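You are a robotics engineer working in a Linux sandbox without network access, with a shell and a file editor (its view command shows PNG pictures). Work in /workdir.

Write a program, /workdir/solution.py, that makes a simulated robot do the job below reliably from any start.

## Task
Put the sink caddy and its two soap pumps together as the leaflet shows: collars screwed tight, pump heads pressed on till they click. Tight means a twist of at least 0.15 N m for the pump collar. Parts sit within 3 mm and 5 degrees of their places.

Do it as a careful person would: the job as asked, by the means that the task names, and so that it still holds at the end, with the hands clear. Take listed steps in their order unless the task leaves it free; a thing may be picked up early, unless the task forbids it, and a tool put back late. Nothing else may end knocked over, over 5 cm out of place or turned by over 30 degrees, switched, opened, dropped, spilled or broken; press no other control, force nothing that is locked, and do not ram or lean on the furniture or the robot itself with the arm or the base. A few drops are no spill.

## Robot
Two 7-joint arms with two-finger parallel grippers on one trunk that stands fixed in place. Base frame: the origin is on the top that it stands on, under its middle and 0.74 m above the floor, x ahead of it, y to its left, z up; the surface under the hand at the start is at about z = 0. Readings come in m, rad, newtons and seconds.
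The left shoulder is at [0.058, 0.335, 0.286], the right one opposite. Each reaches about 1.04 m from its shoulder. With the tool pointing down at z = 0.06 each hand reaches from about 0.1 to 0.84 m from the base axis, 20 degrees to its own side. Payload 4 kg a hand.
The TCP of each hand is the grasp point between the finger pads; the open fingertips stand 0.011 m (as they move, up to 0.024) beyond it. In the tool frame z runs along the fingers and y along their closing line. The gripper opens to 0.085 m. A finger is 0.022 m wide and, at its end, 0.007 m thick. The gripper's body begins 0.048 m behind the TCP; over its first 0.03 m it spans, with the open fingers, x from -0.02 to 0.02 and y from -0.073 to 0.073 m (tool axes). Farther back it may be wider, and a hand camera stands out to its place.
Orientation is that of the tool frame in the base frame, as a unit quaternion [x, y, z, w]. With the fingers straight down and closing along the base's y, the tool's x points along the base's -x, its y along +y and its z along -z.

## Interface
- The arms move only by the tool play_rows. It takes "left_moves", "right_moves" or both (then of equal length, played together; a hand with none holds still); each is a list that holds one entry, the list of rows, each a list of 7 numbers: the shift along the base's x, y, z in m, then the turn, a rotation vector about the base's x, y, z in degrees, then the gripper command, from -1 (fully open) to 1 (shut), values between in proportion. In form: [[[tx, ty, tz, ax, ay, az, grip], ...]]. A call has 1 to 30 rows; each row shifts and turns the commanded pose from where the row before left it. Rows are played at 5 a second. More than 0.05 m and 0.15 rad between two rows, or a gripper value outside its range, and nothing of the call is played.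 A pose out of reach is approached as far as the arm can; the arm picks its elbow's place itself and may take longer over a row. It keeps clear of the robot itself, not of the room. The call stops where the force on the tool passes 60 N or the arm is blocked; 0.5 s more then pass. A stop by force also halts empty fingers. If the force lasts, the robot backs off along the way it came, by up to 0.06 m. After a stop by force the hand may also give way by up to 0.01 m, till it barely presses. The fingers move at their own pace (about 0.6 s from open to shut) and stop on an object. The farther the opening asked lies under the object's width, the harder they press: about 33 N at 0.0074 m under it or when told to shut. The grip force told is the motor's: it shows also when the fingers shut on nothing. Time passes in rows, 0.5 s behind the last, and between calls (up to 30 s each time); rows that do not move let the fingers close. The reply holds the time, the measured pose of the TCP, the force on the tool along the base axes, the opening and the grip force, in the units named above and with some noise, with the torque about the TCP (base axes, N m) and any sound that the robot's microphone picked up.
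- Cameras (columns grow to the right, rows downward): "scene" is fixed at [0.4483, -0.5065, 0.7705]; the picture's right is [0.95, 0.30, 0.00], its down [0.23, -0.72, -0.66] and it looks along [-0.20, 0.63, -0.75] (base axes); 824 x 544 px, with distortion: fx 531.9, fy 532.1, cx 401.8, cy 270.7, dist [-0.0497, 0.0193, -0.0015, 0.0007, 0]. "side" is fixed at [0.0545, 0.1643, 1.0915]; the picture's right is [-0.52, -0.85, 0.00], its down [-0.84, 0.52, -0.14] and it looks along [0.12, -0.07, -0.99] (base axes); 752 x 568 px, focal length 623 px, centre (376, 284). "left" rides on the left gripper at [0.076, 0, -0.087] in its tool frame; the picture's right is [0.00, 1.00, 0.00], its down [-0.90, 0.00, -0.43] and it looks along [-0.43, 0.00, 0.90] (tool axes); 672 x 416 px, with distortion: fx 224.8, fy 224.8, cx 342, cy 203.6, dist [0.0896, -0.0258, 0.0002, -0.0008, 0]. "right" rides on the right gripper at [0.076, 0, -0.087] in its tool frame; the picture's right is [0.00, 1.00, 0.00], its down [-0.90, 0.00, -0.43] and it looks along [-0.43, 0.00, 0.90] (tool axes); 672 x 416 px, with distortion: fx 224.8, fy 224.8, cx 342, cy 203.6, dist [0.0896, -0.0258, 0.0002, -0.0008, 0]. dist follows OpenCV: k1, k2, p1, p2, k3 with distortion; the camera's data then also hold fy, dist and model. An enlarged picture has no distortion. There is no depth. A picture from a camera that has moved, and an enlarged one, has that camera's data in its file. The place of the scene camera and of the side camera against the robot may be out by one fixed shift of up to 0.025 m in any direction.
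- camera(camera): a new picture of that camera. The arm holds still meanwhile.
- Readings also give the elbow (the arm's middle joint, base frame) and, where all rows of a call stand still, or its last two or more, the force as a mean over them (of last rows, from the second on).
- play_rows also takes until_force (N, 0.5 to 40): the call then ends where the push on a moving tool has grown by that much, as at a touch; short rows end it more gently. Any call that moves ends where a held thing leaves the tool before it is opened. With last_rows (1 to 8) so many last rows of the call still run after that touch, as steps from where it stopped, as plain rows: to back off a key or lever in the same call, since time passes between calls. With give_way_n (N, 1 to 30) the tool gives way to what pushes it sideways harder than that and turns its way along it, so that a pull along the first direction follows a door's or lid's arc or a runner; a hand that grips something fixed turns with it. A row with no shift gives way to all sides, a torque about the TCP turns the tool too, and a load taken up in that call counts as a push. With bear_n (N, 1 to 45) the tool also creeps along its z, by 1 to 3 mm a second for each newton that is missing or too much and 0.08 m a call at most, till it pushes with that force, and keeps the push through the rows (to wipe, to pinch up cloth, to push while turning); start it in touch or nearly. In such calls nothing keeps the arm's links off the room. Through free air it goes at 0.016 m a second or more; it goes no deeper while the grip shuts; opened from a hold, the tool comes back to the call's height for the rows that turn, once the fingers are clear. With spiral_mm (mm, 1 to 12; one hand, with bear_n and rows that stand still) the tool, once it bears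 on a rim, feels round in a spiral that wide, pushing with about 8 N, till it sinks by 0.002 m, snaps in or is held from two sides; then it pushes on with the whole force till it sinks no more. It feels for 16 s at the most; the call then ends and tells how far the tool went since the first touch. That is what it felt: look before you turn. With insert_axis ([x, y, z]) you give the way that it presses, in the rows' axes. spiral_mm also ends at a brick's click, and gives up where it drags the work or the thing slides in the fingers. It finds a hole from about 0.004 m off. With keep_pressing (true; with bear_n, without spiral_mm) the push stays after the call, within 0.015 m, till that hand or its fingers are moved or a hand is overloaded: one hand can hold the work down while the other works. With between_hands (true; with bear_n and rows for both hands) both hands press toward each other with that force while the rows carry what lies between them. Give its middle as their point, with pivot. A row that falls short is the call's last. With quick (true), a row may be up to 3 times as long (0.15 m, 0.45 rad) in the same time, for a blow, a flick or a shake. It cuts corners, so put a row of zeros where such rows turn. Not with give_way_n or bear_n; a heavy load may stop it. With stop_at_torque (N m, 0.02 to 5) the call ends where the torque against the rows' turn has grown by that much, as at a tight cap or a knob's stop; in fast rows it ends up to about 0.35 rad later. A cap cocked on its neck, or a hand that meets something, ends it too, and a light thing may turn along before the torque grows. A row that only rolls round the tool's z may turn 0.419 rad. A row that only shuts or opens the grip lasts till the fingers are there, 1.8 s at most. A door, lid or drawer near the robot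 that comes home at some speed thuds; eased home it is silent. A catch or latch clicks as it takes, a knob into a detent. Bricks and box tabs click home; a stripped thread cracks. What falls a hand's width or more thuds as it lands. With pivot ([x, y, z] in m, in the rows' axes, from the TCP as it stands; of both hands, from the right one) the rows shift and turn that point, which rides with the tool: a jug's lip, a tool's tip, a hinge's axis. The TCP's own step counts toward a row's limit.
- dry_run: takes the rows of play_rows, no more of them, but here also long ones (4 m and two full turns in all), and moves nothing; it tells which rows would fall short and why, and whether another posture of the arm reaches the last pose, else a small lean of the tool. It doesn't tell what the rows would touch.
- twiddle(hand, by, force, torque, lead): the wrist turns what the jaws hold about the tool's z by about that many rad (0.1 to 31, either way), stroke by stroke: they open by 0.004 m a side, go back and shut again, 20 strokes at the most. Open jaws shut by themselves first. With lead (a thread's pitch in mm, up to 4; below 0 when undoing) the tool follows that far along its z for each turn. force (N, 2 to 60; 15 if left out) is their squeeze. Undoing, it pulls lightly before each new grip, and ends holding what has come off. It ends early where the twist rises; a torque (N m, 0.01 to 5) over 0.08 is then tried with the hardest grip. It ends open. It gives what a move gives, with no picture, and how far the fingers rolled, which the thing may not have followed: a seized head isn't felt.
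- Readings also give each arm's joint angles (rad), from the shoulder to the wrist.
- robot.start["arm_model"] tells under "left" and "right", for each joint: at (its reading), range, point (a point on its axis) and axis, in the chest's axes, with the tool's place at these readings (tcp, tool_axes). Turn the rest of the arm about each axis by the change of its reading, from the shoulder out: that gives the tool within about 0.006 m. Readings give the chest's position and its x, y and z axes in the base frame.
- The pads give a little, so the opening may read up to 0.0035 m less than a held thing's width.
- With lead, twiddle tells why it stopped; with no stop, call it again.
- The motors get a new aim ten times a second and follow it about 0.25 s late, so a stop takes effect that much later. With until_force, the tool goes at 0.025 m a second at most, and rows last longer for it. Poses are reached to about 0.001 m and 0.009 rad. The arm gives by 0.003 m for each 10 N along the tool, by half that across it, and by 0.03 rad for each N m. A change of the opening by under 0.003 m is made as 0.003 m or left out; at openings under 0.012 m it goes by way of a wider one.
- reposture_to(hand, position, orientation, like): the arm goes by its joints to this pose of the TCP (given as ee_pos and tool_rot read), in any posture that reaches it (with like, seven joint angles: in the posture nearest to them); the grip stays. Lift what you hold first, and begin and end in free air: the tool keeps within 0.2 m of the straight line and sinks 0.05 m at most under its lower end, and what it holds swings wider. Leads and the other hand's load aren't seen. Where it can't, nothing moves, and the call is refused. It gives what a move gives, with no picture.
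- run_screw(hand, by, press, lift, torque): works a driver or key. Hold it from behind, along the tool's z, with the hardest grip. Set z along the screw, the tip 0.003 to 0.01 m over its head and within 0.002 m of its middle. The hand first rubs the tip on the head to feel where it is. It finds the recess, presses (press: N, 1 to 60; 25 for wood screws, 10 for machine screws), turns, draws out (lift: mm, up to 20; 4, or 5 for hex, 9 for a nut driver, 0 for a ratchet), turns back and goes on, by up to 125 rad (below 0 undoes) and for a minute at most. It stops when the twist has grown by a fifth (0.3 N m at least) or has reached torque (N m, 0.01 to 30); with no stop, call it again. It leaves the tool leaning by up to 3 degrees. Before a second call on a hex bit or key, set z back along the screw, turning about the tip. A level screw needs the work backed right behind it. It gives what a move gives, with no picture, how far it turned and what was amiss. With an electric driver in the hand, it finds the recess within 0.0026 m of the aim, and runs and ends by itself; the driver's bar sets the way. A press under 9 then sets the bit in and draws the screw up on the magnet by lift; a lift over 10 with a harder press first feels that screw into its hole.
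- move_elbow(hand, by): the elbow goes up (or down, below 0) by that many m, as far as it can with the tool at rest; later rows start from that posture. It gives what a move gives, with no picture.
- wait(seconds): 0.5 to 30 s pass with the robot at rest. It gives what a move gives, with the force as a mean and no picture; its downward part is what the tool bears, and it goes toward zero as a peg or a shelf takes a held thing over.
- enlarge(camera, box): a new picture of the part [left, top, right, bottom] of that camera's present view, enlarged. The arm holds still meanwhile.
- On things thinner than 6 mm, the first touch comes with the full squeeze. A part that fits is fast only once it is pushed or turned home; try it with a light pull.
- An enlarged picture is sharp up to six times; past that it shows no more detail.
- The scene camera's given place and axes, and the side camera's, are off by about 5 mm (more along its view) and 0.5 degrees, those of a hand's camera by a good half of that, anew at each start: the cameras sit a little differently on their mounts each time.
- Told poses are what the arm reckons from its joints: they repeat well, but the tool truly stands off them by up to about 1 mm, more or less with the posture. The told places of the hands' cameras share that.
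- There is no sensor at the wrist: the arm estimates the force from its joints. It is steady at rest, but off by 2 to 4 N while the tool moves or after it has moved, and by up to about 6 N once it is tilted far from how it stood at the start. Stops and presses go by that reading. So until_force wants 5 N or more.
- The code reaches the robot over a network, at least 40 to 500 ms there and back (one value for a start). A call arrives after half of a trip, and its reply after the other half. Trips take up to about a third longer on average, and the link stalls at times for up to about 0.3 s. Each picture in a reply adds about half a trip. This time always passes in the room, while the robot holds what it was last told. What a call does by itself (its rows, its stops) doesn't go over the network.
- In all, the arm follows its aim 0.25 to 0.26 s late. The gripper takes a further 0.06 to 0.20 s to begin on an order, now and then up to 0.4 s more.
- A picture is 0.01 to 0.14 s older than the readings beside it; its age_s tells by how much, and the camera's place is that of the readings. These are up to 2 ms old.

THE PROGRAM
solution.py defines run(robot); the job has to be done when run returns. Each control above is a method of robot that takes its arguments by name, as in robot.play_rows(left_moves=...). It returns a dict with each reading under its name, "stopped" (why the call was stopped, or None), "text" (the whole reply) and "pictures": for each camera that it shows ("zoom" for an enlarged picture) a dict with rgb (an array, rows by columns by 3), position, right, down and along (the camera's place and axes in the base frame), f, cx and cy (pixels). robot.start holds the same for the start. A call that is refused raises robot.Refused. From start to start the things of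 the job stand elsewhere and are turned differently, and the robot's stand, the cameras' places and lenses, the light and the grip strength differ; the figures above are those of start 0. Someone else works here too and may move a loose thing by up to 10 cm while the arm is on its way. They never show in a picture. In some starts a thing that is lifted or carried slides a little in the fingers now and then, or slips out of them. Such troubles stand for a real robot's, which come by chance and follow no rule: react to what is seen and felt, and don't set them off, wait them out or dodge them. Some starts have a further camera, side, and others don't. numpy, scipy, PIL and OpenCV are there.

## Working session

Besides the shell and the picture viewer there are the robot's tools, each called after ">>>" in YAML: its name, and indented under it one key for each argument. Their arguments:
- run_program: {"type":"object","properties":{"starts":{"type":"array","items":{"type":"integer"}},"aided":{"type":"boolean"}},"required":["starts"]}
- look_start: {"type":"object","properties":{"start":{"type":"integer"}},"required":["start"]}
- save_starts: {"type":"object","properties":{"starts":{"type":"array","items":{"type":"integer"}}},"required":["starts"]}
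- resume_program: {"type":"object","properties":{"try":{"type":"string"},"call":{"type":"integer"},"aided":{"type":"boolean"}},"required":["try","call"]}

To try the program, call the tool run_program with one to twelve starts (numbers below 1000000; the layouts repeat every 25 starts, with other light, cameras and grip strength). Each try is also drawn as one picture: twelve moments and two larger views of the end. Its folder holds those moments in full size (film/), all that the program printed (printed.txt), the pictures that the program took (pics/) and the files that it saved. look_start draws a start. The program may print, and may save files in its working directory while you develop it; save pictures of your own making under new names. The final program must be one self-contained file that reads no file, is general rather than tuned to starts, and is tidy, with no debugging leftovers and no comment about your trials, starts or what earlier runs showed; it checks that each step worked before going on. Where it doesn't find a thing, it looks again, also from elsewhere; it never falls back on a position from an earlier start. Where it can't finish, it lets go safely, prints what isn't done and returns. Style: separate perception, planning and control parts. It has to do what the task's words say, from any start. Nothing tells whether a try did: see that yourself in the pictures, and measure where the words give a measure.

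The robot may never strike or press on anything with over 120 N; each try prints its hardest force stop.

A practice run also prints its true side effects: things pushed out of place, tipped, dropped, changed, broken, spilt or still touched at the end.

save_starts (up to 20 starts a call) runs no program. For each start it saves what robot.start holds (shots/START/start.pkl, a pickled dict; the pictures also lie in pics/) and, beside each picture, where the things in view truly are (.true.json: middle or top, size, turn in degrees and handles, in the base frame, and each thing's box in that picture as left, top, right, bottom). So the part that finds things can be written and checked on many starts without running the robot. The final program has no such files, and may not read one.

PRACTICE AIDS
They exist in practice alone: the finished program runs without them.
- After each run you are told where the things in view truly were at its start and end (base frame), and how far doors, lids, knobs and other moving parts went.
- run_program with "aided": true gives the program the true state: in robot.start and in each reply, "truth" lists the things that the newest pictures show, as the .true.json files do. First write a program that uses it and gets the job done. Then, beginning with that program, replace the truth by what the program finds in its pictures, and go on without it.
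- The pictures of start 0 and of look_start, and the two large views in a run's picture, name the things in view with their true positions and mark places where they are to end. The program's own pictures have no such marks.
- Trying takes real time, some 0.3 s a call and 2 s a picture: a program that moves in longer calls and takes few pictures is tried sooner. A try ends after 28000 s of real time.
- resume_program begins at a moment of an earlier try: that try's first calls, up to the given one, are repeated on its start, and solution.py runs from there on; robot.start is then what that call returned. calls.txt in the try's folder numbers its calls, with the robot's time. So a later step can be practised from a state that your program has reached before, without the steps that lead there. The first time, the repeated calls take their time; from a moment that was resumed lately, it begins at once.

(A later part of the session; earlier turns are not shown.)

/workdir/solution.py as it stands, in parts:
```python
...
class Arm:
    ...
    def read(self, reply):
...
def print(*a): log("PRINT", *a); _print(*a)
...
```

```bash
cd /workdir; cat src/00_head.py src/10_geometry.py; sed -n 1,110p src/20_shapes.py
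```

```text
import contextlib
import copy
import functools
import itertools
import math

import cv2
import numpy as np
from scipy import ndimage, spatial
from scipy.sparse import csgraph
from scipy.spatial.transform import Rotation


# ======================================================================================
# Geometry
# ======================================================================================

UP = np.array([0.0, 0.0, 1.0])
FINGERS_DOWN = np.diag([-1.0, 1.0, -1.0])


def turn(axis, angle):
    """Rotation matrices about one axis by one angle or by an array of angles."""
    return Rotation.from_rotvec(np.multiply.outer(angle, np.asarray(axis, float))).as_matrix()


def heading(angle):
    return np.array([math.cos(angle), math.sin(angle), 0.0])


def circle(count):
    """So many angles at even steps round a full turn."""
    return np.arange(count) * 2 * math.pi / count


def bearing_of(vector):
    return math.atan2(vector[1], vector[0])


def wrap(angle, period=2 * math.pi):
    return (angle + period / 2) % period - period / 2


def unit(v):
    return v / np.maximum(np.linalg.norm(v, axis=-1, keepdims=True), 1e-12)


class Pose:
    """A rigid transform: rotation matrix R and position p."""

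    def __init__(self, p=(0.0, 0.0, 0.0), R=None):
        self.p = np.array(p, float)
        self.R = np.eye(3) if R is None else np.array(R, float)

    def __matmul__(self, other):
        return Pose(self.p + self.R @ other.p, self.R @ other.R)

    def inverse(self):
        return Pose(-self.R.T @ self.p, self.R.T)

    def apply(self, points):
        return np.asarray(points, float) @ self.R.T + self.p

    def shifted(self, shift):
        return Pose(self.p + shift, self.R)

    def raised(self, height):
        return self.shifted(UP * height)

    def spun(self, angle):
        """Turned about its own z axis."""
        return Pose(self.p, self.R @ turn(UP, angle))

    def step_to(self, other):
        """The shift and the rotation vector that lead to the other pose."""
        return other.p - self.p, Rotation.from_matrix(other.R @ self.R.T).as_rotvec()

    @property
    def yaw(self):
        return math.atan2(self.R[1, 0] - self.R[0, 1], self.R[0, 0] + self.R[1, 1])

    @property
    def lean(self):
        return math.acos(np.clip(self.R[2, 2], -1, 1))


def upright(p, yaw=0.0):
    return Pose(p, turn(UP, yaw))


def tool_axes(camera_side, pitch=0.0):
    """Fingers down with the camera toward `camera_side`; a pitch over 0 leans the wrist that way."""
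    return turn(UP, camera_side + math.pi) @ FINGERS_DOWN @ turn([0, 1, 0], -pitch)


# ======================================================================================
# Arm kinematics
# ======================================================================================

class Kinematics:
    """One arm, built from the robot's own description; works on batches of poses."""

    STRAIGHTEST_ELBOW = 0.3

    def __init__(self, start, side):
        model = start["arm_model"][side]
        chest = Pose(start["chest position"], np.array(start["chest axes"]).T)
        self.at = np.array(model["at"])
        self.limits = np.array(model["range"])
        self.points = chest.apply(model["point"])
        self.axes = unit(np.array(model["axis"]) @ chest.R.T)
        self.tcp = Pose(start[side + "_ee_pos"], Rotation.from_quat(start[side + "_tool_rot"]).as_matrix())
        self.shoulder = np.array([*self.points[0, :2], self.points[1, 2]])
        self.upper = np.linalg.norm(self.points[3] - self.points[1])
        self.fore = np.linalg.norm(self.points[5] - self.points[3])
        self.hand = np.linalg.norm(self.tcp.p - self.points[5])
        self.rest = self.forward(np.array([[0, 0.5, 0, 1.3, 0, math.pi - 1.8, 0]]))

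    def forward(self, q):
        """Tool positions, tool axes, joint points and joint axes for rows of joint angles."""
        R, p = np.tile(np.eye(3), (len(q), 1, 1)), np.zeros((len(q), 3))
        points, axes = [], []
        for j in range(7):
            points.append(p + R @ self.points[j])
            axes.append(R @ self.axes[j])
            R = R @ turn(self.axes[j], q[:, j] - self.at[j])
            p = points[-1] - R @ self.points[j]
        return p + R @ self.tcp.p, R @ self.tcp.R, np.stack(points, 1), np.stack(axes, 1)

    def _guess(self, p, R):
        """Joint angles of an arm without offsets whose elbow stands straight up."""
        _, _, rest_points, rest_axes = (x[0] for x in self.rest)
        reach = p - R[:, :, 2] * self.hand - self.shoulder
        span = np.clip(np.linalg.norm(reach, axis=1), self.upper - self.fore + 0.02, self.upper + self.fore - 0.004)
        q = np.zeros((len(p), 7))
        ahead = rest_points[5] - self.shoulder
        azimuth = np.arctan2(reach[:, 1], reach[:, 0]) - bearing_of(ahead)
        q[:, 0] = wrap(azimuth * rest_axes[0, 2])
        q[:, 3] = np.arccos((span ** 2 - self.upper ** 2 - self.fore ** 2) / (2 * self.upper * self.fore))
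        q[:, 1] = (np.arctan2(np.hypot(reach[:, 0], reach[:, 1]), reach[:, 2])
                   - np.arctan2(self.fore * np.sin(q[:, 3]), self.upper + self.fore * np.cos(q[:, 3])))
        _, straight, _, axes = self.forward(q)
        frame = np.stack([np.cross(axes[:, 5], axes[:, 4]), axes[:, 5], axes[:, 4]], 2)
        M = frame.transpose(0, 2, 1) @ R @ straight.transpose(0, 2, 1) @ frame
        q[:, 4] = np.arctan2(M[:, 1, 2], M[:, 0, 2])
        q[:, 5] = np.arccos(np.clip(M[:, 2, 2], -1, 1))
        q[:, 6] = np.arctan2(M[:, 2, 1], -M[:, 2, 0]) * np.sign(np.sum(axes[:, 4] * axes[:, 6], 1))
        return q

    def _approach(self, q, p, R, free):
        """Moves the free joints by the least step toward these tool poses; gives the error before it."""
        at, axes_now, points, axes = self.forward(q)
        error = np.c_[p - at, Rotation.from_matrix(R @ axes_now.transpose(0, 2, 1)).as_rotvec()]
        J = np.concatenate([np.cross(axes, at[:, None] - points), axes], 2)[:, free]
        step = np.linalg.solve(J @ J.transpose(0, 2, 1) + 1e-5 * np.eye(len(free)), J @ error[..., None])
        q[:, free] += np.clip(step[..., 0], -0.3, 0.3)
        return np.linalg.norm(error, axis=1)

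    def inverse(self, p, R):
        """Elbow-up joint angles for tool poses, and their room to the joint limits (under 0: no reach)."""
        q = self._guess(p, R)
        for _ in range(5):
            error = self._approach(q, p, R, [0, 1, 3, 4, 5, 6])
        q = wrap(q)
        room = np.minimum(q - self.limits[:, 0], self.limits[:, 1] - q)
        room[:, 3] = np.minimum(room[:, 3], q[:, 3] - self.STRAIGHTEST_ELBOW)
        return q, np.where(error < 0.002, room.min(1), -1.0)

    def drift(self, path):
        """How far the joints would stray from a path of joint angles if only the tool were led along it."""
        q, strayed = path[:1].copy(), 0.0
        for wanted, p, R in zip(path, *self.forward(path)[:2]):
            self._approach(q, p[None], R[None], list(range(7)))
            strayed = np.abs(q[0] - wanted).max()
        return strayed

    def solve(self, pose):
        q, room = self.inverse(pose.p[None], pose.R[None])
        return q[0], room[0]


# ======================================================================================
# Shapes of the parts and of the robot
# ======================================================================================

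BALL = unit(np.array([step for step in itertools.product((-1, 0, 1), repeat=3) if any(step)], float))
FOOT, SIDE, TOP = (0, 0, -1), (1, 0, 0), (0, 0, 1)


def padded(points, margin):
    """Points all around these ones, at this distance."""
    return (np.reshape(points, (-1, 1, 3)) + margin * BALL).reshape(-1, 3)


def outside(*excess):
    """Signed distance to a convex solid, from the distances past each of its bounds."""
    return np.sqrt(sum(np.maximum(e, 0) ** 2 for e in excess)) + np.minimum(functools.reduce(np.maximum, excess), 0)


def stations(length, spacing):
    """Evenly spread shares of a line of this length."""
    count = max(2, round(length / spacing))
    return (np.arange(count) + 0.5) / count


class Drum:
    """A round section about the z axis, whose radius goes from `radius` at its foot to `top`."""

    def __init__(self, low, high, radius, top=None):
        self.low, self.high, self.radius, self.top = low, high, radius, top or radius
        self.taper = (self.radius - self.top) / (high - low)

    def distance(self, p):
        radius = self.radius - self.taper * np.clip(p[..., 2] - self.low, 0, self.high - self.low)
        return outside((np.hypot(p[..., 0], p[..., 1]) - radius) / math.hypot(1, self.taper),
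                       np.abs(p[..., 2] - (self.low + self.high) / 2) - (self.high - self.low) / 2)

    def ring(self, angles, share):
        radius = self.radius + share * (self.top - self.radius)
        return np.stack(np.broadcast_arrays(radius * np.cos(angles), radius * np.sin(angles),
                                            self.low + share * (self.high - self.low)), -1)

    def corners(self, count=8):
        shares = np.linspace(0, 1, 2 + int((self.high - self.low) / 0.025))
        return self.ring(circle(count)[:, None], shares).reshape(-1, 3)

    def hull(self):
        return self.corners(24)

    def lines(self, eye, spacing, hollow=False):
        """Points, directions and crispness along the lines that the solid can show to an eye."""
        for share, radius in ((0, self.radius), (1, self.top)):
            angles = 2 * math.pi * stations(2 * math.pi * radius, min(spacing, radius / 2))
            mouth = hollow and share == (2 * eye[2] > self.low + self.high)
            yield self.ring(angles, share), np.c_[-np.sin(angles), np.cos(angles), 0 * angles], 1 + mouth
        grazing = (self.radius - self.taper * (eye[2] - self.low)) / max(math.hypot(*eye[:2]), 1e-9)
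        if abs(grazing) < 0.98 and not hollow:
            for side in (-1, 1):
                angle = bearing_of(eye) + side * math.acos(grazing)
                yield (self.ring(angle, stations(self.high - self.low, spacing)),
                       unit(self.ring(angle, 1) - self.ring(angle, 0)), 1)


class Block:
    """A box between two opposite corners, with its edges rounded by `rounding`."""

    def __init__(self, low, high, rounding=0.0):
        self.low, self.high, self.rounding = np.array(low, float), np.array(high, float), rounding
        self.middle, self.half = (self.low + self.high) / 2, (self.high - self.low) / 2 - rounding

    def distance(self, p):
        return outside(*(np.abs(p[..., k] - self.middle[k]) - self.half[k] for k in range(3))) - self.rounding

    def hull(self):
        return padded(self.middle + self.half * list(itertools.product((-1, 1), repeat=3)), self.rounding)

    def corners(self):
        steps = [np.linspace(a, b, 2 + int((b - a) / 0.03)) for a, b in zip(self.low, self.high)]
        grid = np.stack(np.meshgrid(*steps), -1).reshape(-1, 3)
        return grid[((grid == self.low) | (grid == self.high)).sum(1) >= 2]

    def lines(self, eye, spacing, hollow=False):
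        for axis, along in enumerate(np.eye(3)):
            for signs in ((1, 1), (1, -1), (-1, 1), (-1, -1)):
                corner = np.insert(np.array(signs, float), axis, 0)
                core = self.middle + corner * self.half
                toward = (eye - core) * np.abs(corner)
                normal = unit(np.cross(along, toward))
                normal = normal * np.sign(normal @ corner) + toward * self.rounding / (toward @ toward)
                grazed = np.all(normal * corner >= 0)
                shares = 2 * stations(2 * self.half[axis], spacing) - 1
                points = core + self.rounding * unit(normal if grazed else corner) + np.outer(shares, along * self.half)
                yield points, along, 1 + (hollow and corner[2] > 0) if grazed or not self.rounding else 0


class Placed:
    """A solid moved to a pose."""

    def __init__(self, solid, pose):
        self.solid, self.pose = solid, pose

    def distance(self, p):
        return self.solid.distance((p - self.pose.p) @ self.pose.R)

    def hull(self):
        return self.pose.apply(self.solid.hull())

    def corners(self):
        return self.pose.apply(self.solid.corners())
```

```bash
cd /workdir; sed -n 1,168p src/45_matching.py; sed -n 55,176p src/47_search.py
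```

```text
# ======================================================================================
# Perception: matching shapes to pictures
# ======================================================================================

SIGHT_STEPS = np.cumsum(np.geomspace(0.0005, 0.004, 64))


class Outline:
    """The lines of a shape that a camera sees when the shape stands at `pose`, in the shape's own frame.

    `crisp` marks the lines that show in any light: the borders of each colour and the rims of hollows.
    `inward` is the side of each border on which its colour lies, and 0 for the other lines.
    `weights` make crisp points count less where they crowd together in the picture.
    """

    def __init__(self, shape, pose, picture, others=()):
        eye = pose.inverse().apply(picture.camera.p)
        density = picture.pixels_per_metre(pose.apply(shape.middle))
        spacing, names = max(shape.extent / 16, 4 / density), sorted(set(shape.colours))
        lines = [(*line, names.index(colour)) for solid, colour in zip(shape.solids, shape.colours)
                 for line in solid.lines(eye, spacing)]
        lines += [(*line, -1) for hollow in shape.hollows for line in hollow.lines(eye, spacing, hollow=True)]
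        table = np.concatenate([np.c_[p, np.broadcast_to([*rest], (len(p), 2)), np.broadcast_to(along, p.shape)]
                                for p, along, *rest in lines])
        table = table[np.unique(table[:, :3].round(5), axis=0, return_index=True)[1]]
        pixels = picture.project(pose.apply(table[:, :3]))
        in_view = picture.inside(pixels, 3) & ~picture.lookup(picture.hidden, pixels)
        table = table[(table[:, 3] > 0) & in_view]
        rays = table[:, None, :3] + unit(eye - table[:, :3])[:, None] * SIGHT_STEPS[:, None]
        blocked = shape.contains(rays).any(1)
        facing = max(1, np.sum(~blocked))
        for other in others:
            blocked[~blocked] = other.shape.contains((other.pose.inverse() @ pose).apply(rays[~blocked]), 0.001).any(1)
        self.share_in_view = in_view.mean() * np.sum(~blocked) / facing
        table = table[~blocked]
        self.points, crispness, colour, self.tangents = table[:, :3], table[:, 3], table[:, 4], table[:, 5:]
        pixels, normals = self.in_picture(pose, picture)
        reach, self.inward = normals * (1.5 + 0.0012 * density), np.zeros(len(pixels))
        for index, name in enumerate(names):
            region = picture.silhouette(shape, pose, [name])
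            sides = picture.lookup(region, pixels + reach).astype(int) - picture.lookup(region, pixels - reach)
            self.inward[colour == index] = sides[colour == index]
        self.crisp = (self.inward != 0) | (crispness > 1)
        apart = spatial.distance.cdist(pixels[self.crisp], pixels[self.crisp]) / (spacing * density)
        weights = 1 / np.exp(-apart ** 2).sum(1)
        self.weights = weights * len(weights) / max(weights.sum(), 1)

    def in_picture(self, pose, picture):
        """Each point's pixel and the normal of its line there."""
        pixels = picture.project(pose.apply(self.points))
        along = unit(picture.project(pose.apply(self.points + 1e-4 * self.tangents)) - pixels)
        return pixels, along[:, ::-1] * [1, -1]


class PadOutline(Outline):
    """The edges of the two finger pads of the open hand, in the tool frame."""

    def __init__(self, shape, pose, picture, others=()):
        ends = np.concatenate([PAD_EDGES, PAD_EDGES * [1, -1, 1]])
        table = np.array([[*(a + share * (b - a)), *unit(b - a)]
                          for a, b in ends for share in stations(np.linalg.norm(b - a), 0.0012)])
        table = table[picture.inside(picture.project(pose.apply(table[:, :3])), 3)]
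        self.points, self.tangents = table[:, :3], table[:, 3:]
        self.crisp, self.inward, self.weights = np.ones(len(table), bool), np.zeros(len(table)), 1.0


def clarity_of(across, along, brightness):
    """How much a change of colour across a line, against that along it, looks like an edge, from 0 to 1."""
    contrast = (across / (1.2 + 0.012 * brightness)) ** 2
    return contrast / (1 + contrast) * across ** 2 / (across ** 2 + 4 * along ** 2 + 1e-6)


@functools.lru_cache(maxsize=3)
def edge_maps(picture, tolerance):
    """For eight directions, how clear an edge lies within so many pixels of each pixel."""
    dx, dy = (cv2.Sobel(picture.smooth, -1, k, 1 - k, scale=1 / 8) for k in (1, 0))
    xx, xy, yy = (cv2.blur((a * b).sum(-1), (2, 2), anchor=(0, 0)) for a, b in ((dx, dx), (dx, dy), (dy, dy)))
    brightness, maps = picture.smooth.mean(-1), []
    for angle in np.arange(8) * math.pi / 8:
        across = np.maximum(xx * math.cos(angle) ** 2 + xy * math.sin(2 * angle) + yy * math.sin(angle) ** 2, 0)
        along = np.maximum(xx + yy - across, 0)
        clarity = clarity_of(np.sqrt(across), np.sqrt(along), 2 * brightness) * ~picture.hidden
        maps.append(cv2.GaussianBlur(cv2.dilate(clarity, disc(max(1, tolerance - 1))), (0, 0), tolerance / 2))
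    return np.pad(np.array(maps)[:, 1:-1, 1:-1], ((0, 0), (1, 1), (1, 1)))


def edges_met(picture, pixels, normals, tolerance):
    """How clear an edge with the given normal lies within so many pixels of each pixel."""
    bins = np.rint(np.arctan2(normals[:, 1], normals[:, 0]) * 8 / math.pi).astype(int) % 8
    x, y = (np.clip(pixels[..., k] + 0.5, 0, picture.size[k] - 1).astype(int) for k in (0, 1))
    return edge_maps(picture, tolerance)[bins, y, x]


def edge_scores(picture, lines, pose, R, p, tolerance):
    """How well the outline, taken at `pose`, meets edges when it is put at each of the poses (R, p)."""
    normals = lines.in_picture(pose, picture)[1][lines.crisp]
    tolerance = int(np.clip(tolerance * picture.pixels_per_metre(pose.p), 1, 12) + 0.5)
    scores = np.zeros(len(p))
    for rows in np.array_split(np.arange(len(p)), 1 + len(p) // 1500):
        pixels = picture.project(lines.points[lines.crisp] @ R[rows].transpose(0, 2, 1) + p[rows, None])
        scores[rows] = edges_met(picture, pixels, normals, tolerance).sum(1) / (len(normals) + 3)
    return scores


def nearest_edges(picture, pixels, normals, window):
    """How far along each normal the likeliest edge lies, and how clear it is, from 0 to 1."""
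    step = max(0.7, window / 10)
    offsets = np.arange(-math.ceil(window / step) - 2, math.ceil(window / step) + 3) * step
    grid = pixels[:, None, None] + normals[:, None, None] * offsets[:, None] \
        + (normals[:, ::-1] * [1, -1])[:, None, None] * np.linspace(-3, 3, 4)[:, None, None]
    strips = cv2.remap(picture.smooth, grid.reshape(len(pixels), -1, 2).astype(np.float32), None, cv2.INTER_LINEAR,
                       borderMode=cv2.BORDER_REPLICATE).reshape(len(pixels), 4, -1, 3)
    profile = strips.mean(1)
    across = np.linalg.norm(profile[:, 2:] - profile[:, :-2], axis=-1) / (2 * step)
    along = np.linalg.norm(strips[:, 2:].mean(1) - strips[:, :2].mean(1), axis=-1)[:, 1:-1] / 4
    clarity = clarity_of(across, along, profile[:, 1:-1].mean(-1))
    peaks = (across[:, 1:-1] >= across[:, :-2]) & (across[:, 1:-1] > across[:, 2:])
    merit = peaks * (clarity * across ** 0.25)[:, 1:-1] * np.exp(-(offsets[2:-2] / window) ** 2)
    rows, best = np.arange(len(pixels)), merit.argmax(1) + 1
    before, at, after = (across[rows, best + k] for k in (-1, 0, 1))
    between = np.clip((before - after) / np.minimum(2 * (before + after - 2 * at), -1e-6), -0.5, 0.5)
    return offsets[best + 1] + between * step, clarity[rows, best] * (merit.max(1) > 0)


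def ripples_within(picture, corners, fine, coarse):
    """How the brightness ripples, between two sizes, within the outline of some corners; None if that is hidden."""
    density, light = picture.pixels_per_metre(corners.mean(0)), np.log(picture.smooth.mean(-1) + 10)
    inside = grown(picture.covered_by([corners]), -1 - int(0.0012 * density))
    ripples = np.abs(np.subtract(*(cv2.GaussianBlur(light, (0, 0), size * density) for size in (fine, coarse))))
    shown = inside & ~picture.hidden
    return ripples[shown] if shown.sum() > 0.7 * inside.sum() else None


def shows_coils(picture, pose):
    """Whether what has the outline of a spring is one: it ripples all over, and from the side in even stripes."""
    if abs(pose.R[2, 2]) > 0.9:
        ripples = ripples_within(picture, pose.apply(SPRING.hulls[0]), 0.0003, 0.0015)
        return ripples is not None and np.median(ripples) > 0.036
    eye, heights = pose.inverse().apply(picture.camera.p), np.arange(0.003, 0.0226, 0.00025)
    lines = [0.0055 * heading(bearing_of(eye) + side) + np.outer(heights, UP) for side in (-0.4, 0, 0.4)]
    light = np.log(picture.lookup(picture.smooth.mean(-1), picture.project(pose.apply(np.array(lines)))) + 10)
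    window = np.hanning(len(heights)) / np.hanning(len(heights)).sum()
    waves = np.exp(2j * math.pi * heights[:, None] / np.linspace(0.0022, 0.0027, 6))
    stripes = np.abs((light - light.mean(1, keepdims=True)) * window @ waves).mean(0).max()
    return stripes > max(0.05, 0.29 * light.std(1).mean())


def cup_is_upright(picture, top):
    """A cup's inside is less smooth than its bottom."""
    ripples = ripples_within(picture, top + Drum(0, 0.001, 0.0215).hull(), 0.0004, 0.0012)
    return None if ripples is None else ripples.mean() > 0.004


def collar_is_upright(picture, top):
    """A collar's top is a flat ring that is brighter than both the rim and, unless it is on a pump, the hole."""
    levels = []
    for radii in ((1, 2, 3), (7.5, 9, 10.5), (14.8, 15.5)):
        pixels = picture.project(top + np.concatenate([Drum(0, 1, r / 1000).ring(COLLAR.turns(), 0) for r in radii]))
        pixels = pixels[picture.lookup(~picture.hidden, pixels)]
        if len(pixels) < 30 or top[2] > 0.1:
            return None
        levels.append(np.median(np.log(picture.lookup(picture.smooth.mean(-1), pixels) + 4)))
    return np.dot(levels, [-1, 1.5, -0.5]) > 0.25


def is_upended(picture, shape, pose):

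def places_with_colour(scan, shape, rest, spots):
    """Rows (x, y, 0, heading, merit) for where the resting shape would show its colours amid bare table."""
    picture = scan.picture
    flesh = {colour: rest.apply(shape.flesh[colour]) for colour in sorted(shape.flesh, key=lambda name: name == "wood")}
    for colour, points in flesh.items():
        inmost = min(points, key=lambda point: math.hypot(*point[:2]))
        pixels = 1 + int(math.hypot(*inmost[:2]) * picture.focal[0] / (picture.camera.p[2] - inmost[2]))
        spots = spots[picture.lookup(grown(scan.shades[colour] > 0.4, pixels), picture.project(spots + UP * inmost[2]))]
    footprint = rest.apply(shape.corners) * [1, 1, 0]
    around = np.array([footprint[np.argmax(footprint @ out)] + 0.01 * out for out in map(heading, circle(12))])
    repeats = shape.repeats if abs(rest.R[2, 2]) > 0.99 else 1
    count = math.ceil(2 * math.pi / repeats * np.linalg.norm(footprint, axis=1).max() / 0.008) if repeats else 1
    found = []
    for yaw in circle(count) / max(repeats, 1):
        R, near, merit = turn(UP, yaw), spots, np.ones(len(spots))
        for colour, points in flesh.items():
            for some, least in ((points[:3], 0.25), (points, 0.45)):
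                share = scan.share(scan.shades[colour], near[:, None] + some @ R.T)
                near, merit, share = (x[share > least] for x in (near, merit, share))
            merit = np.minimum(merit, share)
        ring = near[:, None] + around @ R.T
        merit *= ramp(scan.share(scan.table, ring), 0.1, 0.6) * (1 - scan.share(scan.shades[next(iter(flesh))], ring))
        found.append(np.c_[near, np.full(len(near), yaw), merit][merit > 0.15])
    return np.concatenate(found)


def sightings(scan, shape, rest, spots):
    """Where a wide picture suggests that the shape lies in this resting pose, best first."""
    places = places_with_colour(scan, shape, rest, spots)
    R = turn(UP, places[:, 3]).reshape(-1, 3, 3)
    R, p = R @ rest.R, places[:, :3] + R @ rest.p
    merits, scores = places[:, 4], np.zeros(len(places))
    _, patches = np.unique(np.rint(places[:, :4] / [0.08, 0.08, 1, 1]), axis=0, return_inverse=True)
    for patch in sorted(set(patches), key=lambda k: -merits[patches == k].max())[:50]:
        rows = np.flatnonzero(patches == patch)
        pose = Pose(*(x[rows[merits[rows].argmax()]] for x in (p, R)))
        lines = Outline(shape, pose, scan.picture)
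        scores[rows] = edge_scores(scan.picture, lines, pose, R[rows], p[rows], 0.004) * np.sqrt(merits[rows])
    found = []
    while len(scores) and scores.max() > 0.15 and len(found) < 8:
        best = scores.argmax()
        found.append(Sighting(shape, Pose(p[best], R[best]), scores[best]))
        scores[np.linalg.norm(places[:, :2] - places[best, :2], axis=1) < shape.extent] = 0
    return found


def facings(shape):
    """Directions in a part's frame, some 20 degrees apart, from which it can be told: a slender one not end on."""
    for polar in np.radians(np.arange(30, 160, 20) if shape.height > 3 * shape.width else np.arange(10, 180, 20)):
        count = math.ceil(16 * math.sin(polar) / shape.repeats) if shape.repeats else 1
        for azimuth in circle(count) / max(shape.repeats, 1):
            yield math.sin(polar) * heading(azimuth) + math.cos(polar) * UP


def stray_patches(scan, shape, known):
    """The pixels of a wide picture that have one of a shape's colours and belong to none of the known parts."""
    theirs = np.any([scan.picture.silhouette(part.shape, part.pose, shape.colours) for part in known], 0)
    tinted = np.any([scan.shades[colour] > 0.4 for colour in set(shape.colours)], 0)
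    return tinted & ~grown(theirs, 2) & ~scan.picture.hidden


def stray_spots(picture, patches, part):
    """Points of the table behind those patches that have a lost part's size, the ones near its last place first."""
    fall = part.middle * [1, 1, 0] + np.outer([0.02, 0.08, 0.15], UP)
    radius = 0.35 * part.shape.extent * picture.focal[0] / picture.camera.p[2]
    blobs = np.subtract(*(cv2.GaussianBlur(patches.astype(np.float32), (0, 0), k * radius) for k in (1, 2.5)))
    spots = []
    for row, column in np.argwhere((blobs == ndimage.maximum_filter(blobs, int(4 * radius))) & (blobs > 0.05)):
        spot = picture.on_plane([column, row], 0.015)[0]
        spots.append((blobs[row, column] * math.exp(-rod_distance(fall, picture.camera.p, spot).min() / 0.12), spot))
    return [spot for merit, spot in sorted(spots, key=lambda item: -item[0]) if merit > 0.02]


def masked_but_for(picture, wide, patches):
    """A close picture in which all is hidden but some patches of a wide one from the same place."""
    grid = np.moveaxis(np.indices(picture.size), 0, -1).transpose(1, 0, 2)
    shown = wide.lookup(grown(patches, 2), wide.project(picture.on_plane(grid)))
    masked = copy.copy(picture)
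    masked.hidden = picture.hidden | ~shown.reshape(grid.shape[:2])
    return masked


def likely_turns(picture, masked, shape, point):
    """Scores and poses near a point at which a part, turned any way, meets the edges in the masked picture."""
    toward, density = unit(picture.camera.p - point), picture.pixels_per_metre(point)
    tolerance = int(np.clip(max(0.002, shape.extent / 20) * density, 1, 12) + 0.5)
    shifts = np.mgrid[-8:9, -8:9].reshape(2, -1).T * round(1.4 * tolerance)
    for facing in facings(shape):
        R = Rotation.align_vectors([toward], [facing])[0].as_matrix()
        lines = Outline(shape, Pose(point - R @ shape.middle, R), picture)
        for R in turn(toward, circle(36)) @ R:
            pose = Pose(point - R @ shape.middle, R)
            pixels, normals = (x[lines.crisp] for x in lines.in_picture(pose, picture))
            scores = edges_met(masked, pixels + shifts[:, None], normals, tolerance) @ lines.weights / (len(pixels) + 3)
            yield scores.max(), pose.shifted(picture.camera.R[:, :2] @ shifts[scores.argmax()] / density)


def landings(shape, pose, eye, others):
    """The poses, along the line of sight, at which a part just meets the table or one of the others."""
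    middle = pose.apply(shape.middle)
    shifts = np.arange(-0.06, 0.06, 0.0015)[:, None] * unit(middle - eye)
    corners = pose.apply(shape.corners) + shifts[:, None]
    clear = above = corners[..., 2].min(1) > 0
    for other in (other for other in others if other.distance(middle + shifts).min() < shape.extent):
        clear = clear & ~other.shape.contains(other.pose.inverse().apply(corners), 0.002).any(1)
        clear &= ~shape.contains(pose.inverse().apply(other.corners - shifts[:, None]), 0.002).any(1)
    return [pose.shifted(shift) for shift in shifts[:-1][clear[:-1] & ~clear[1:] | above[:-1] & ~above[1:]]]


def leaning_match(picture, masked, shape, point, others):
    """The best fit, on the line of sight to a point, of a part that leans or lies on something; or None."""
    ray = picture.camera.p + (point - picture.camera.p) * 0.88 ** np.arange(6)[:, None]
    perches = [point] + [p for p in ray[1:] if any(0 < other.distance(p) < shape.extent for other in others)]
    found = [item for perch in perches for item in likely_turns(picture, masked, shape, perch)]
    poses, matches = [pose for _, pose in sorted(found, key=lambda item: -item[0])], []
    for count, slack in ((24, 0.004), (5, 0.002)):
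        matches = [Match(shape, Belief.loose(shape, landing, slack), [picture], others, slack)
                   for pose in poses[:count] for landing in landings(shape, pose, picture.camera.p, others)]
        matches = sorted((m for m in matches if m.support and m.lines.share_in_view > 0.7), key=lambda m: -m.support)
        poses = [match.pose for match in matches]
    return matches[0] if matches else None
```

```bash
cd /workdir; python3 - <<'EOF'
s = open("src/00_head.py").read()
doc = '''"""Puts the sink caddy and its two soap pumps together.

Perception finds the parts by colour in the hand cameras' wide pictures, fits their shapes to the edges in enlarged
ones, and maps whatever else stands on the table. Planning chooses views, grasps, paths and the caddy's place.
Control guides each part in by sight and touch. The job goes through the leaflet's steps, checks each of them, and
looks again for any part that has been moved or has slipped.
"""

'''
if not s.startswith('"""'): open("src/00_head.py", "w").write(doc + s)
EOF
cat > final.sh <<'EOF'
#!/bin/bash
cat src/00_head.py src/[1-7]*.py > solution.py
EOF
chmod +x final.sh; ./final.sh; python3 -c "
import solution; print('ok')"; awk 'length>120' solution.py | head -3; grep -n -i -E "truth|open\(|pickle|debug|start [0-9]" solution.py; rm -rf tmp/src_029; cp -r src tmp/src_029; cp solution.py tmp/solution_029.py; rm -rf __pycache__
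```

```text
ok
```

>>> run_program:
  starts: [12,13,14,15,16,17,18]

```text
start 12: the program ran to its end; ended at 1563 s after 925 calls; force stops 0; side effects: none; picture: runs/029_start12/film.png
truly, at the start (base frame, m): sink caddy middle [0.265, -0.419, 0.018], turned -96.0 degrees; amber soap bottle middle [0.551, -0.7, 0.052], turned -132.0 degrees; pump barrel middle [0.348, -0.786, 0.072], turned -169.0 degrees; pump spring middle [0.386, -0.471, 0.013], turned -180.0 degrees; pump plunger middle [0.26, -0.803, 0.041], turned -169.0 degrees; green soap bottle middle [0.341, -0.588, 0.052], turned -114.0 degrees; pump barrel middle [0.305, -0.794, 0.072], turned -169.0 degrees; pump spring middle [0.122, -0.721, 0.013], turned -69.0 degrees; pump plunger middle [0.221, -0.81, 0.041], turned -169.0 degrees; brush cup middle [0.374, -0.23, 0.024], turned -102.0 degrees; pot brush middle [0.252, -0.257, 0.041], turned 160.0 degrees; pump collar middle [0.431, -0.389, 0.015], turned -56.0 degrees; pump head middle [0.166, -0.598, 0.012], turned 15.0 degrees; pump collar middle [0.494, -0.795, 0.015], turned 106.0 degrees; pump head middle [0.238, -0.59, 0.012], turned 171.0 degrees; thumb nut middle [0.385, -0.054, 0.008], turned 180.0 degrees
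truly, at the end (base frame, m): sink caddy middle [0.126, -0.745, 0.018], turned -138.0 degrees; amber soap bottle middle [0.183, -0.695, 0.06], turned -48.0 degrees; pump barrel middle [0.07, -0.796, 0.071], turned -169.0 degrees; pump spring middle [0.183, -0.694, 0.095], turned -163.0 degrees; pump plunger middle [0.069, -0.796, 0.135], turned -174.0 degrees; green soap bottle middle [0.07, -0.796, 0.06], turned -137.0 degrees; pump barrel middle [0.183, -0.695, 0.071], turned -167.0 degrees; pump plunger middle [0.183, -0.695, 0.135], turned -173.0 degrees; brush cup middle [0.127, -0.745, 0.032], turned -152.0 degrees; pot brush middle [0.128, -0.745, 0.053], turned 102.0 degrees; pump collar middle [0.07, -0.796, 0.114], turned -63.0 degrees; pump head middle [0.06, -0.786, 0.161], turned -138.0 degrees; pump collar middle [0.183, -0.695, 0.114], turned 97.0 degrees; pump head middle [0.174, -0.684, 0.161], turned -138.0 degrees; drip stand middle [0.284, -0.798, 0.038], turned -79.0 degrees; fan grille middle [0.294, 0.652, 0.015], turned -75.0 degrees
Setback: the caddy is not where it was.
Setback: the amber bottle is not where it was.
Setback: no hand can get at the spring for the green bottle.
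Setback: the head is not where it was.
Setback: the fingers met something beside the head.
Setback: the head is not where it was.
Setback: the fingers did not close on the head.
Setback: the fingers did not close on the head.
All steps are done.

start 13: the program ran to its end; ended at 1258 s after 688 calls; force stops 0; side effects: none; picture: runs/029_start13/film.png
truly, at the start (base frame, m): sink caddy middle [0.122, -0.041, 0.018], turned 84.0 degrees; amber soap bottle middle [0.49, -0.302, 0.052], turned 168.0 degrees; pump barrel middle [0.281, -0.403, 0.072], turned -176.0 degrees; pump spring middle [0.234, 0.13, 0.013], turned -80.0 degrees; pump plunger middle [0.191, -0.409, 0.041], turned -176.0 degrees; green soap bottle middle [0.359, -0.484, 0.052], turned 22.0 degrees; pump barrel middle [0.237, -0.406, 0.072], turned -176.0 degrees; pump spring middle [0.196, -0.287, 0.013], turned -2.0 degrees; pump plunger middle [0.151, -0.411, 0.041], turned -176.0 degrees; brush cup middle [0.217, -0.113, 0.024], turned 87.0 degrees; pot brush middle [0.347, -0.158, 0.041], turned 7.0 degrees; pump collar middle [0.473, -0.227, 0.015], turned 56.0 degrees; pump head middle [0.378, -0.236, 0.012], turned -4.0 degrees; pump collar middle [0.151, -0.54, 0.015], turned 64.0 degrees; pump head middle [0.216, -0.644, 0.012], turned -84.0 degrees; leaflet middle [0.547, 0.128, 0.133], turned -95.0 degrees
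truly, at the end (base frame, m): sink caddy middle [0.122, -0.041, 0.018], turned 84.0 degrees; amber soap bottle middle [0.131, 0.035, 0.06], turned 85.0 degrees; pump barrel middle [0.131, 0.035, 0.071], turned -162.0 degrees; pump spring middle [0.131, 0.035, 0.095], turned -62.0 degrees; pump plunger middle [0.114, -0.117, 0.135], turned -111.0 degrees; green soap bottle middle [0.114, -0.117, 0.06], turned 83.0 degrees; pump barrel middle [0.114, -0.117, 0.071], turned 137.0 degrees; pump spring middle [0.114, -0.117, 0.095], turned -23.0 degrees; pump plunger middle [0.131, 0.035, 0.135], turned 127.0 degrees; brush cup middle [0.121, -0.041, 0.032], turned 68.0 degrees; pot brush middle [0.121, -0.042, 0.053], turned 10.0 degrees; pump collar middle [0.131, 0.035, 0.114], turned 51.0 degrees; pump head middle [0.1, -0.115, 0.161], turned -96.0 degrees; pump collar middle [0.114, -0.117, 0.114], turned 131.0 degrees; pump head middle [0.117, 0.036, 0.161], turned -95.0 degrees
All steps are done.

start 14: the program ran to its end; ended at 1282 s after 702 calls; force stops 0; side effects: none; picture: runs/029_start14/film.png
truly, at the start (base frame, m): sink caddy middle [0.275, 0.176, 0.018], turned -89.0 degrees; amber soap bottle middle [0.444, -0.045, 0.052], turned -65.0 degrees; pump barrel middle [0.261, -0.226, 0.072], turned 168.0 degrees; pump spring middle [0.326, 0.408, 0.013], turned -34.0 degrees; pump plunger middle [0.173, -0.207, 0.041], turned 168.0 degrees; green soap bottle middle [0.401, -0.437, 0.052], turned 114.0 degrees; pump barrel middle [0.218, -0.217, 0.072], turned 168.0 degrees; pump spring middle [0.184, -0.323, 0.013], turned -60.0 degrees; pump plunger middle [0.134, -0.199, 0.041], turned 168.0 degrees; brush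 cup middle [0.158, 0.15, 0.024], turned -57.0 degrees; pot brush middle [0.407, 0.079, 0.041], turned 142.0 degrees; pump collar middle [0.184, 0.345, 0.015], turned -127.0 degrees; pump head middle [0.197, 0.012, 0.012], turned 46.0 degrees; pump collar middle [0.304, -0.313, 0.015], turned -61.0 degrees; pump head middle [0.283, -0.444, 0.012], turned -1.0 degrees; thumb nut middle [0.385, 0.608, 0.008], turned 180.0 degrees
truly, at the end (base frame, m): sink caddy middle [0.275, 0.176, 0.018], turned -89.0 degrees; amber soap bottle middle [0.273, 0.252, 0.06], turned -88.0 degrees; pump barrel middle [0.274, 0.252, 0.071], turned 133.0 degrees; pump spring middle [0.274, 0.253, 0.095], turned -90.0 degrees; pump plunger middle [0.277, 0.1, 0.135], turned 168.0 degrees; green soap bottle middle [0.277, 0.1, 0.06], turned 93.0 degrees; pump barrel middle [0.277, 0.099, 0.071], turned 172.0 degrees; pump spring middle [0.276, 0.099, 0.095], turned -64.0 degrees; pump plunger middle [0.273, 0.253, 0.135], turned 168.0 degrees; brush cup middle [0.276, 0.176, 0.032], turned -28.0 degrees; pot brush middle [0.276, 0.176, 0.053], turned 144.0 degrees; pump collar middle [0.277, 0.1, 0.114], turned -132.0 degrees; pump head middle [0.259, 0.252, 0.161], turned -89.0 degrees; pump collar middle [0.273, 0.252, 0.114], turned 169.0 degrees; pump head middle [0.263, 0.099, 0.161], turned -88.0 degrees; impeller middle [0.264, 0.69, 0.013], turned 180.0 degrees
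All steps are done.

start 15: the program ran to its end; ended at 1248 s after 691 calls; force stops 0; side effects: none; picture: runs/029_start15/film.png
truly, at the start (base frame, m): sink caddy middle [0.196, -0.532, 0.018], turned -85.0 degrees; amber soap bottle middle [0.341, -0.455, 0.052], turned 49.0 degrees; pump barrel middle [0.402, -0.819, 0.072], turned 173.0 degrees; pump spring middle [0.45, -0.383, 0.013], turned -129.0 degrees; pump plunger middle [0.313, -0.808, 0.041], turned 173.0 degrees; green soap bottle middle [0.184, -0.777, 0.052], turned 11.0 degrees; pump barrel middle [0.358, -0.814, 0.072], turned 173.0 degrees; pump spring middle [0.423, -0.611, 0.013], turned 14.0 degrees; pump plunger middle [0.273, -0.802, 0.041], turned 173.0 degrees; brush cup middle [0.272, -0.226, 0.024], turned -75.0 degrees; pot brush middle [0.32, -0.537, 0.041], turned 150.0 degrees; pump collar middle [0.392, -0.375, 0.015], turned -114.0 degrees; pump head middle [0.252, -0.339, 0.012], turned -74.0 degrees; pump collar middle [0.385, -1.002, 0.015], turned -81.0 degrees; pump head middle [0.364, -0.651, 0.012], turned 18.0 degrees; thumb nut middle [0.385, -0.054, 0.008], turned 180.0 degrees
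truly, at the end (base frame, m): sink caddy middle [0.16, -0.65, 0.018], turned -15.0 degrees; amber soap bottle middle [0.086, -0.63, 0.06], turned -15.0 degrees; pump barrel middle [0.234, -0.67, 0.071], turned 174.0 degrees; pump plunger middle [0.234, -0.67, 0.135], turned 172.0 degrees; green soap bottle middle [0.234, -0.67, 0.06], turned -16.0 degrees; pump barrel middle [0.085, -0.63, 0.071], turned 177.0 degrees; pump spring middle [0.085, -0.629, 0.095], turned 23.0 degrees; pump plunger middle [0.086, -0.631, 0.135], turned 159.0 degrees; brush cup middle [0.16, -0.651, 0.032], turned 17.0 degrees; pot brush middle [0.16, -0.651, 0.053], turned 145.0 degrees; pump collar middle [0.086, -0.63, 0.114], turned -131.0 degrees; pump head middle [0.231, -0.684, 0.161], turned -15.0 degrees; pump collar middle [0.234, -0.67, 0.114], turned 1.0 degrees; pump head middle [0.083, -0.644, 0.161], turned -15.0 degrees; drip stand middle [0.337, -0.811, 0.038], turned -97.0 degrees; fan grille middle [0.294, 0.652, 0.015], turned -75.0 degrees
All steps are done.

start 16: the program ran to its end; ended at 1174 s after 739 calls; force stops 0; side effects: none; picture: runs/029_start16/film.png
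truly, at the start (base frame, m): sink caddy middle [0.234, -0.405, 0.018], turned 80.0 degrees; amber soap bottle middle [0.474, -0.498, 0.052], turned -16.0 degrees; pump barrel middle [0.311, -0.634, 0.072], turned -164.0 degrees; pump spring middle [0.216, -0.219, 0.013], turned -151.0 degrees; pump plunger middle [0.224, -0.658, 0.041], turned -164.0 degrees; green soap bottle middle [0.378, -0.777, 0.052], turned -57.0 degrees; pump barrel middle [0.269, -0.646, 0.072], turned -164.0 degrees; pump spring middle [0.227, -0.797, 0.013], turned 29.0 degrees; pump plunger middle [0.186, -0.669, 0.041], turned -164.0 degrees; brush cup middle [0.15, -0.128, 0.024], turned 160.0 degrees; pot brush middle [0.295, -0.189, 0.041], turned 131.0 degrees; pump collar middle [0.459, -0.299, 0.015], turned -7.0 degrees; pump head middle [0.346, -0.276, 0.012], turned 179.0 degrees; pump collar middle [0.381, -0.48, 0.015], turned -100.0 degrees; pump head middle [0.382, -0.529, 0.012], turned 92.0 degrees; leaflet middle [0.622, -0.239, 0.133], turned -90.0 degrees
truly, at the end (base frame, m): sink caddy middle [0.101, -0.79, 0.018], turned 105.0 degrees; amber soap bottle middle [0.121, -0.864, 0.06], turned 15.0 degrees; pump barrel middle [0.121, -0.864, 0.071], turned -165.0 degrees; pump spring middle [0.081, -0.716, 0.095], turned -168.0 degrees; pump plunger middle [0.081, -0.717, 0.135], turned -174.0 degrees; green soap bottle middle [0.081, -0.717, 0.06], turned -74.0 degrees; pump barrel middle [0.08, -0.717, 0.071], turned -167.0 degrees; pump spring middle [0.121, -0.864, 0.095], turned 51.0 degrees; pump plunger middle [0.121, -0.864, 0.135], turned -165.0 degrees; brush cup middle [0.1, -0.79, 0.032], turned -168.0 degrees; pot brush middle [0.099, -0.789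, 0.053], turned 136.0 degrees; pump collar middle [0.121, -0.864, 0.114], turned -149.0 degrees; pump head middle [0.094, -0.713, 0.161], turned 105.0 degrees; pump collar middle [0.081, -0.717, 0.114], turned -117.0 degrees; pump head middle [0.134, -0.86, 0.161], turned 105.0 degrees; drip stand middle [0.247, -0.652, 0.038], turned -74.0 degrees
Setback: the collar slipped out of the right hand.
All steps are done.

start 17: the program ran to its end; ended at 1205 s after 725 calls; force stops 0; side effects: none; picture: runs/029_start17/film.png
truly, at the start (base frame, m): sink caddy middle [0.293, -0.381, 0.018], turned 114.0 degrees; amber soap bottle middle [0.462, -0.381, 0.052], turned -118.0 degrees; pump barrel middle [0.327, -0.56, 0.072], turned -178.0 degrees; pump spring middle [0.12, -0.018, 0.013], turned 161.0 degrees; pump plunger middle [0.237, -0.563, 0.041], turned -178.0 degrees; green soap bottle middle [0.279, -0.682, 0.052], turned -121.0 degrees; pump barrel middle [0.283, -0.562, 0.072], turned -178.0 degrees; pump spring middle [0.482, -0.536, 0.013], turned -33.0 degrees; pump plunger middle [0.197, -0.565, 0.041], turned -178.0 degrees; brush cup middle [0.129, -0.183, 0.024], turned -55.0 degrees; pot brush middle [0.213, -0.198, 0.041], turned -132.0 degrees; pump collar middle [0.287, -0.135, 0.015], turned 75.0 degrees; pump head middle [0.427, -0.539, 0.012], turned -102.0 degrees; pump collar middle [0.358, -0.691, 0.015], turned 131.0 degrees; pump head middle [0.034, -0.56, 0.012], turned 60.0 degrees; leaflet middle [0.541, -0.069, 0.133], turned -94.0 degrees
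truly, at the end (base frame, m): sink caddy middle [0.294, -0.381, 0.018], turned 114.0 degrees; amber soap bottle middle [0.324, -0.451, 0.06], turned -68.0 degrees; pump barrel middle [0.324, -0.452, 0.071], turned 171.0 degrees; pump spring middle [0.263, -0.312, 0.095], turned -110.0 degrees; pump plunger middle [0.263, -0.311, 0.135], turned -174.0 degrees; green soap bottle middle [0.263, -0.311, 0.06], turned -65.0 degrees; pump barrel middle [0.263, -0.312, 0.071], turned -176.0 degrees; pump spring middle [0.323, -0.452, 0.095], turned -39.0 degrees; pump plunger middle [0.324, -0.452, 0.135], turned 180.0 degrees; brush cup middle [0.294, -0.382, 0.032], turned -62.0 degrees; pot brush middle [0.293, -0.382, 0.053], turned -119.0 degrees; pump collar middle [0.263, -0.311, 0.114], turned 56.0 degrees; pump head middle [0.31, -0.451, 0.161], turned -94.0 degrees; pump collar middle [0.324, -0.451, 0.114], turned 115.0 degrees; pump head middle [0.276, -0.306, 0.161], turned 114.0 degrees; fan grille middle [0.294, 0.852, 0.015], turned -75.0 degrees
Setback: the brush is not where it was.
All steps are done.

start 18: the program ran to its end; ended at 1073 s after 671 calls; force stops 0; side effects: none; picture: runs/029_start18/film.png
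truly, at the start (base frame, m): sink caddy middle [0.261, -0.366, 0.018], turned -86.0 degrees; amber soap bottle middle [0.462, -0.374, 0.052], turned 50.0 degrees; pump barrel middle [0.364, -0.667, 0.072], turned 178.0 degrees; pump spring middle [0.163, -0.311, 0.013], turned 81.0 degrees; pump plunger middle [0.274, -0.664, 0.041], turned 178.0 degrees; green soap bottle middle [0.07, -0.761, 0.052], turned 40.0 degrees; pump barrel middle [0.32, -0.665, 0.072], turned 178.0 degrees; pump spring middle [0.369, -0.818, 0.013], turned 150.0 degrees; pump plunger middle [0.234, -0.663, 0.041], turned 178.0 degrees; brush cup middle [0.254, -0.126, 0.024], turned 161.0 degrees; pot brush middle [0.139, -0.425, 0.041], turned 108.0 degrees; pump collar middle [0.168, -0.514, 0.015], turned 85.0 degrees; pump head middle [0.36, -0.434, 0.012], turned 155.0 degrees; pump collar middle [0.14, -0.578, 0.015], turned 156.0 degrees; pump head middle [0.225, -0.744, 0.012], turned -74.0 degrees; leaflet middle [0.623, -0.177, 0.133], turned -90.0 degrees
truly, at the end (base frame, m): sink caddy middle [0.481, -0.59, 0.018], turned -90.0 degrees; amber soap bottle middle [0.481, -0.514, 0.06], turned 92.0 degrees; pump barrel middle [0.482, -0.514, 0.071], turned -177.0 degrees; pump spring middle [0.482, -0.667, 0.095], turned 121.0 degrees; pump plunger middle [0.481, -0.666, 0.135], turned 138.0 degrees; green soap bottle middle [0.481, -0.666, 0.06], turned -1.0 degrees; pump barrel middle [0.481, -0.667, 0.071], turned 180.0 degrees; pump spring middle [0.482, -0.515, 0.095], turned 153.0 degrees; pump plunger middle [0.481, -0.514, 0.135], turned 180.0 degrees; brush cup middle [0.481, -0.59, 0.032], turned 112.0 degrees; pot brush middle [0.482, -0.591, 0.053],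 turned 158.0 degrees; pump collar middle [0.481, -0.666, 0.114], turned 13.0 degrees; pump head middle [0.467, -0.666, 0.161], turned -90.0 degrees; pump collar middle [0.481, -0.514, 0.114], turned 148.0 degrees; pump head middle [0.467, -0.514, 0.161], turned -91.0 degrees; fan grille middle [0.294, 0.752, 0.015], turned -75.0 degrees
All steps are done.
```

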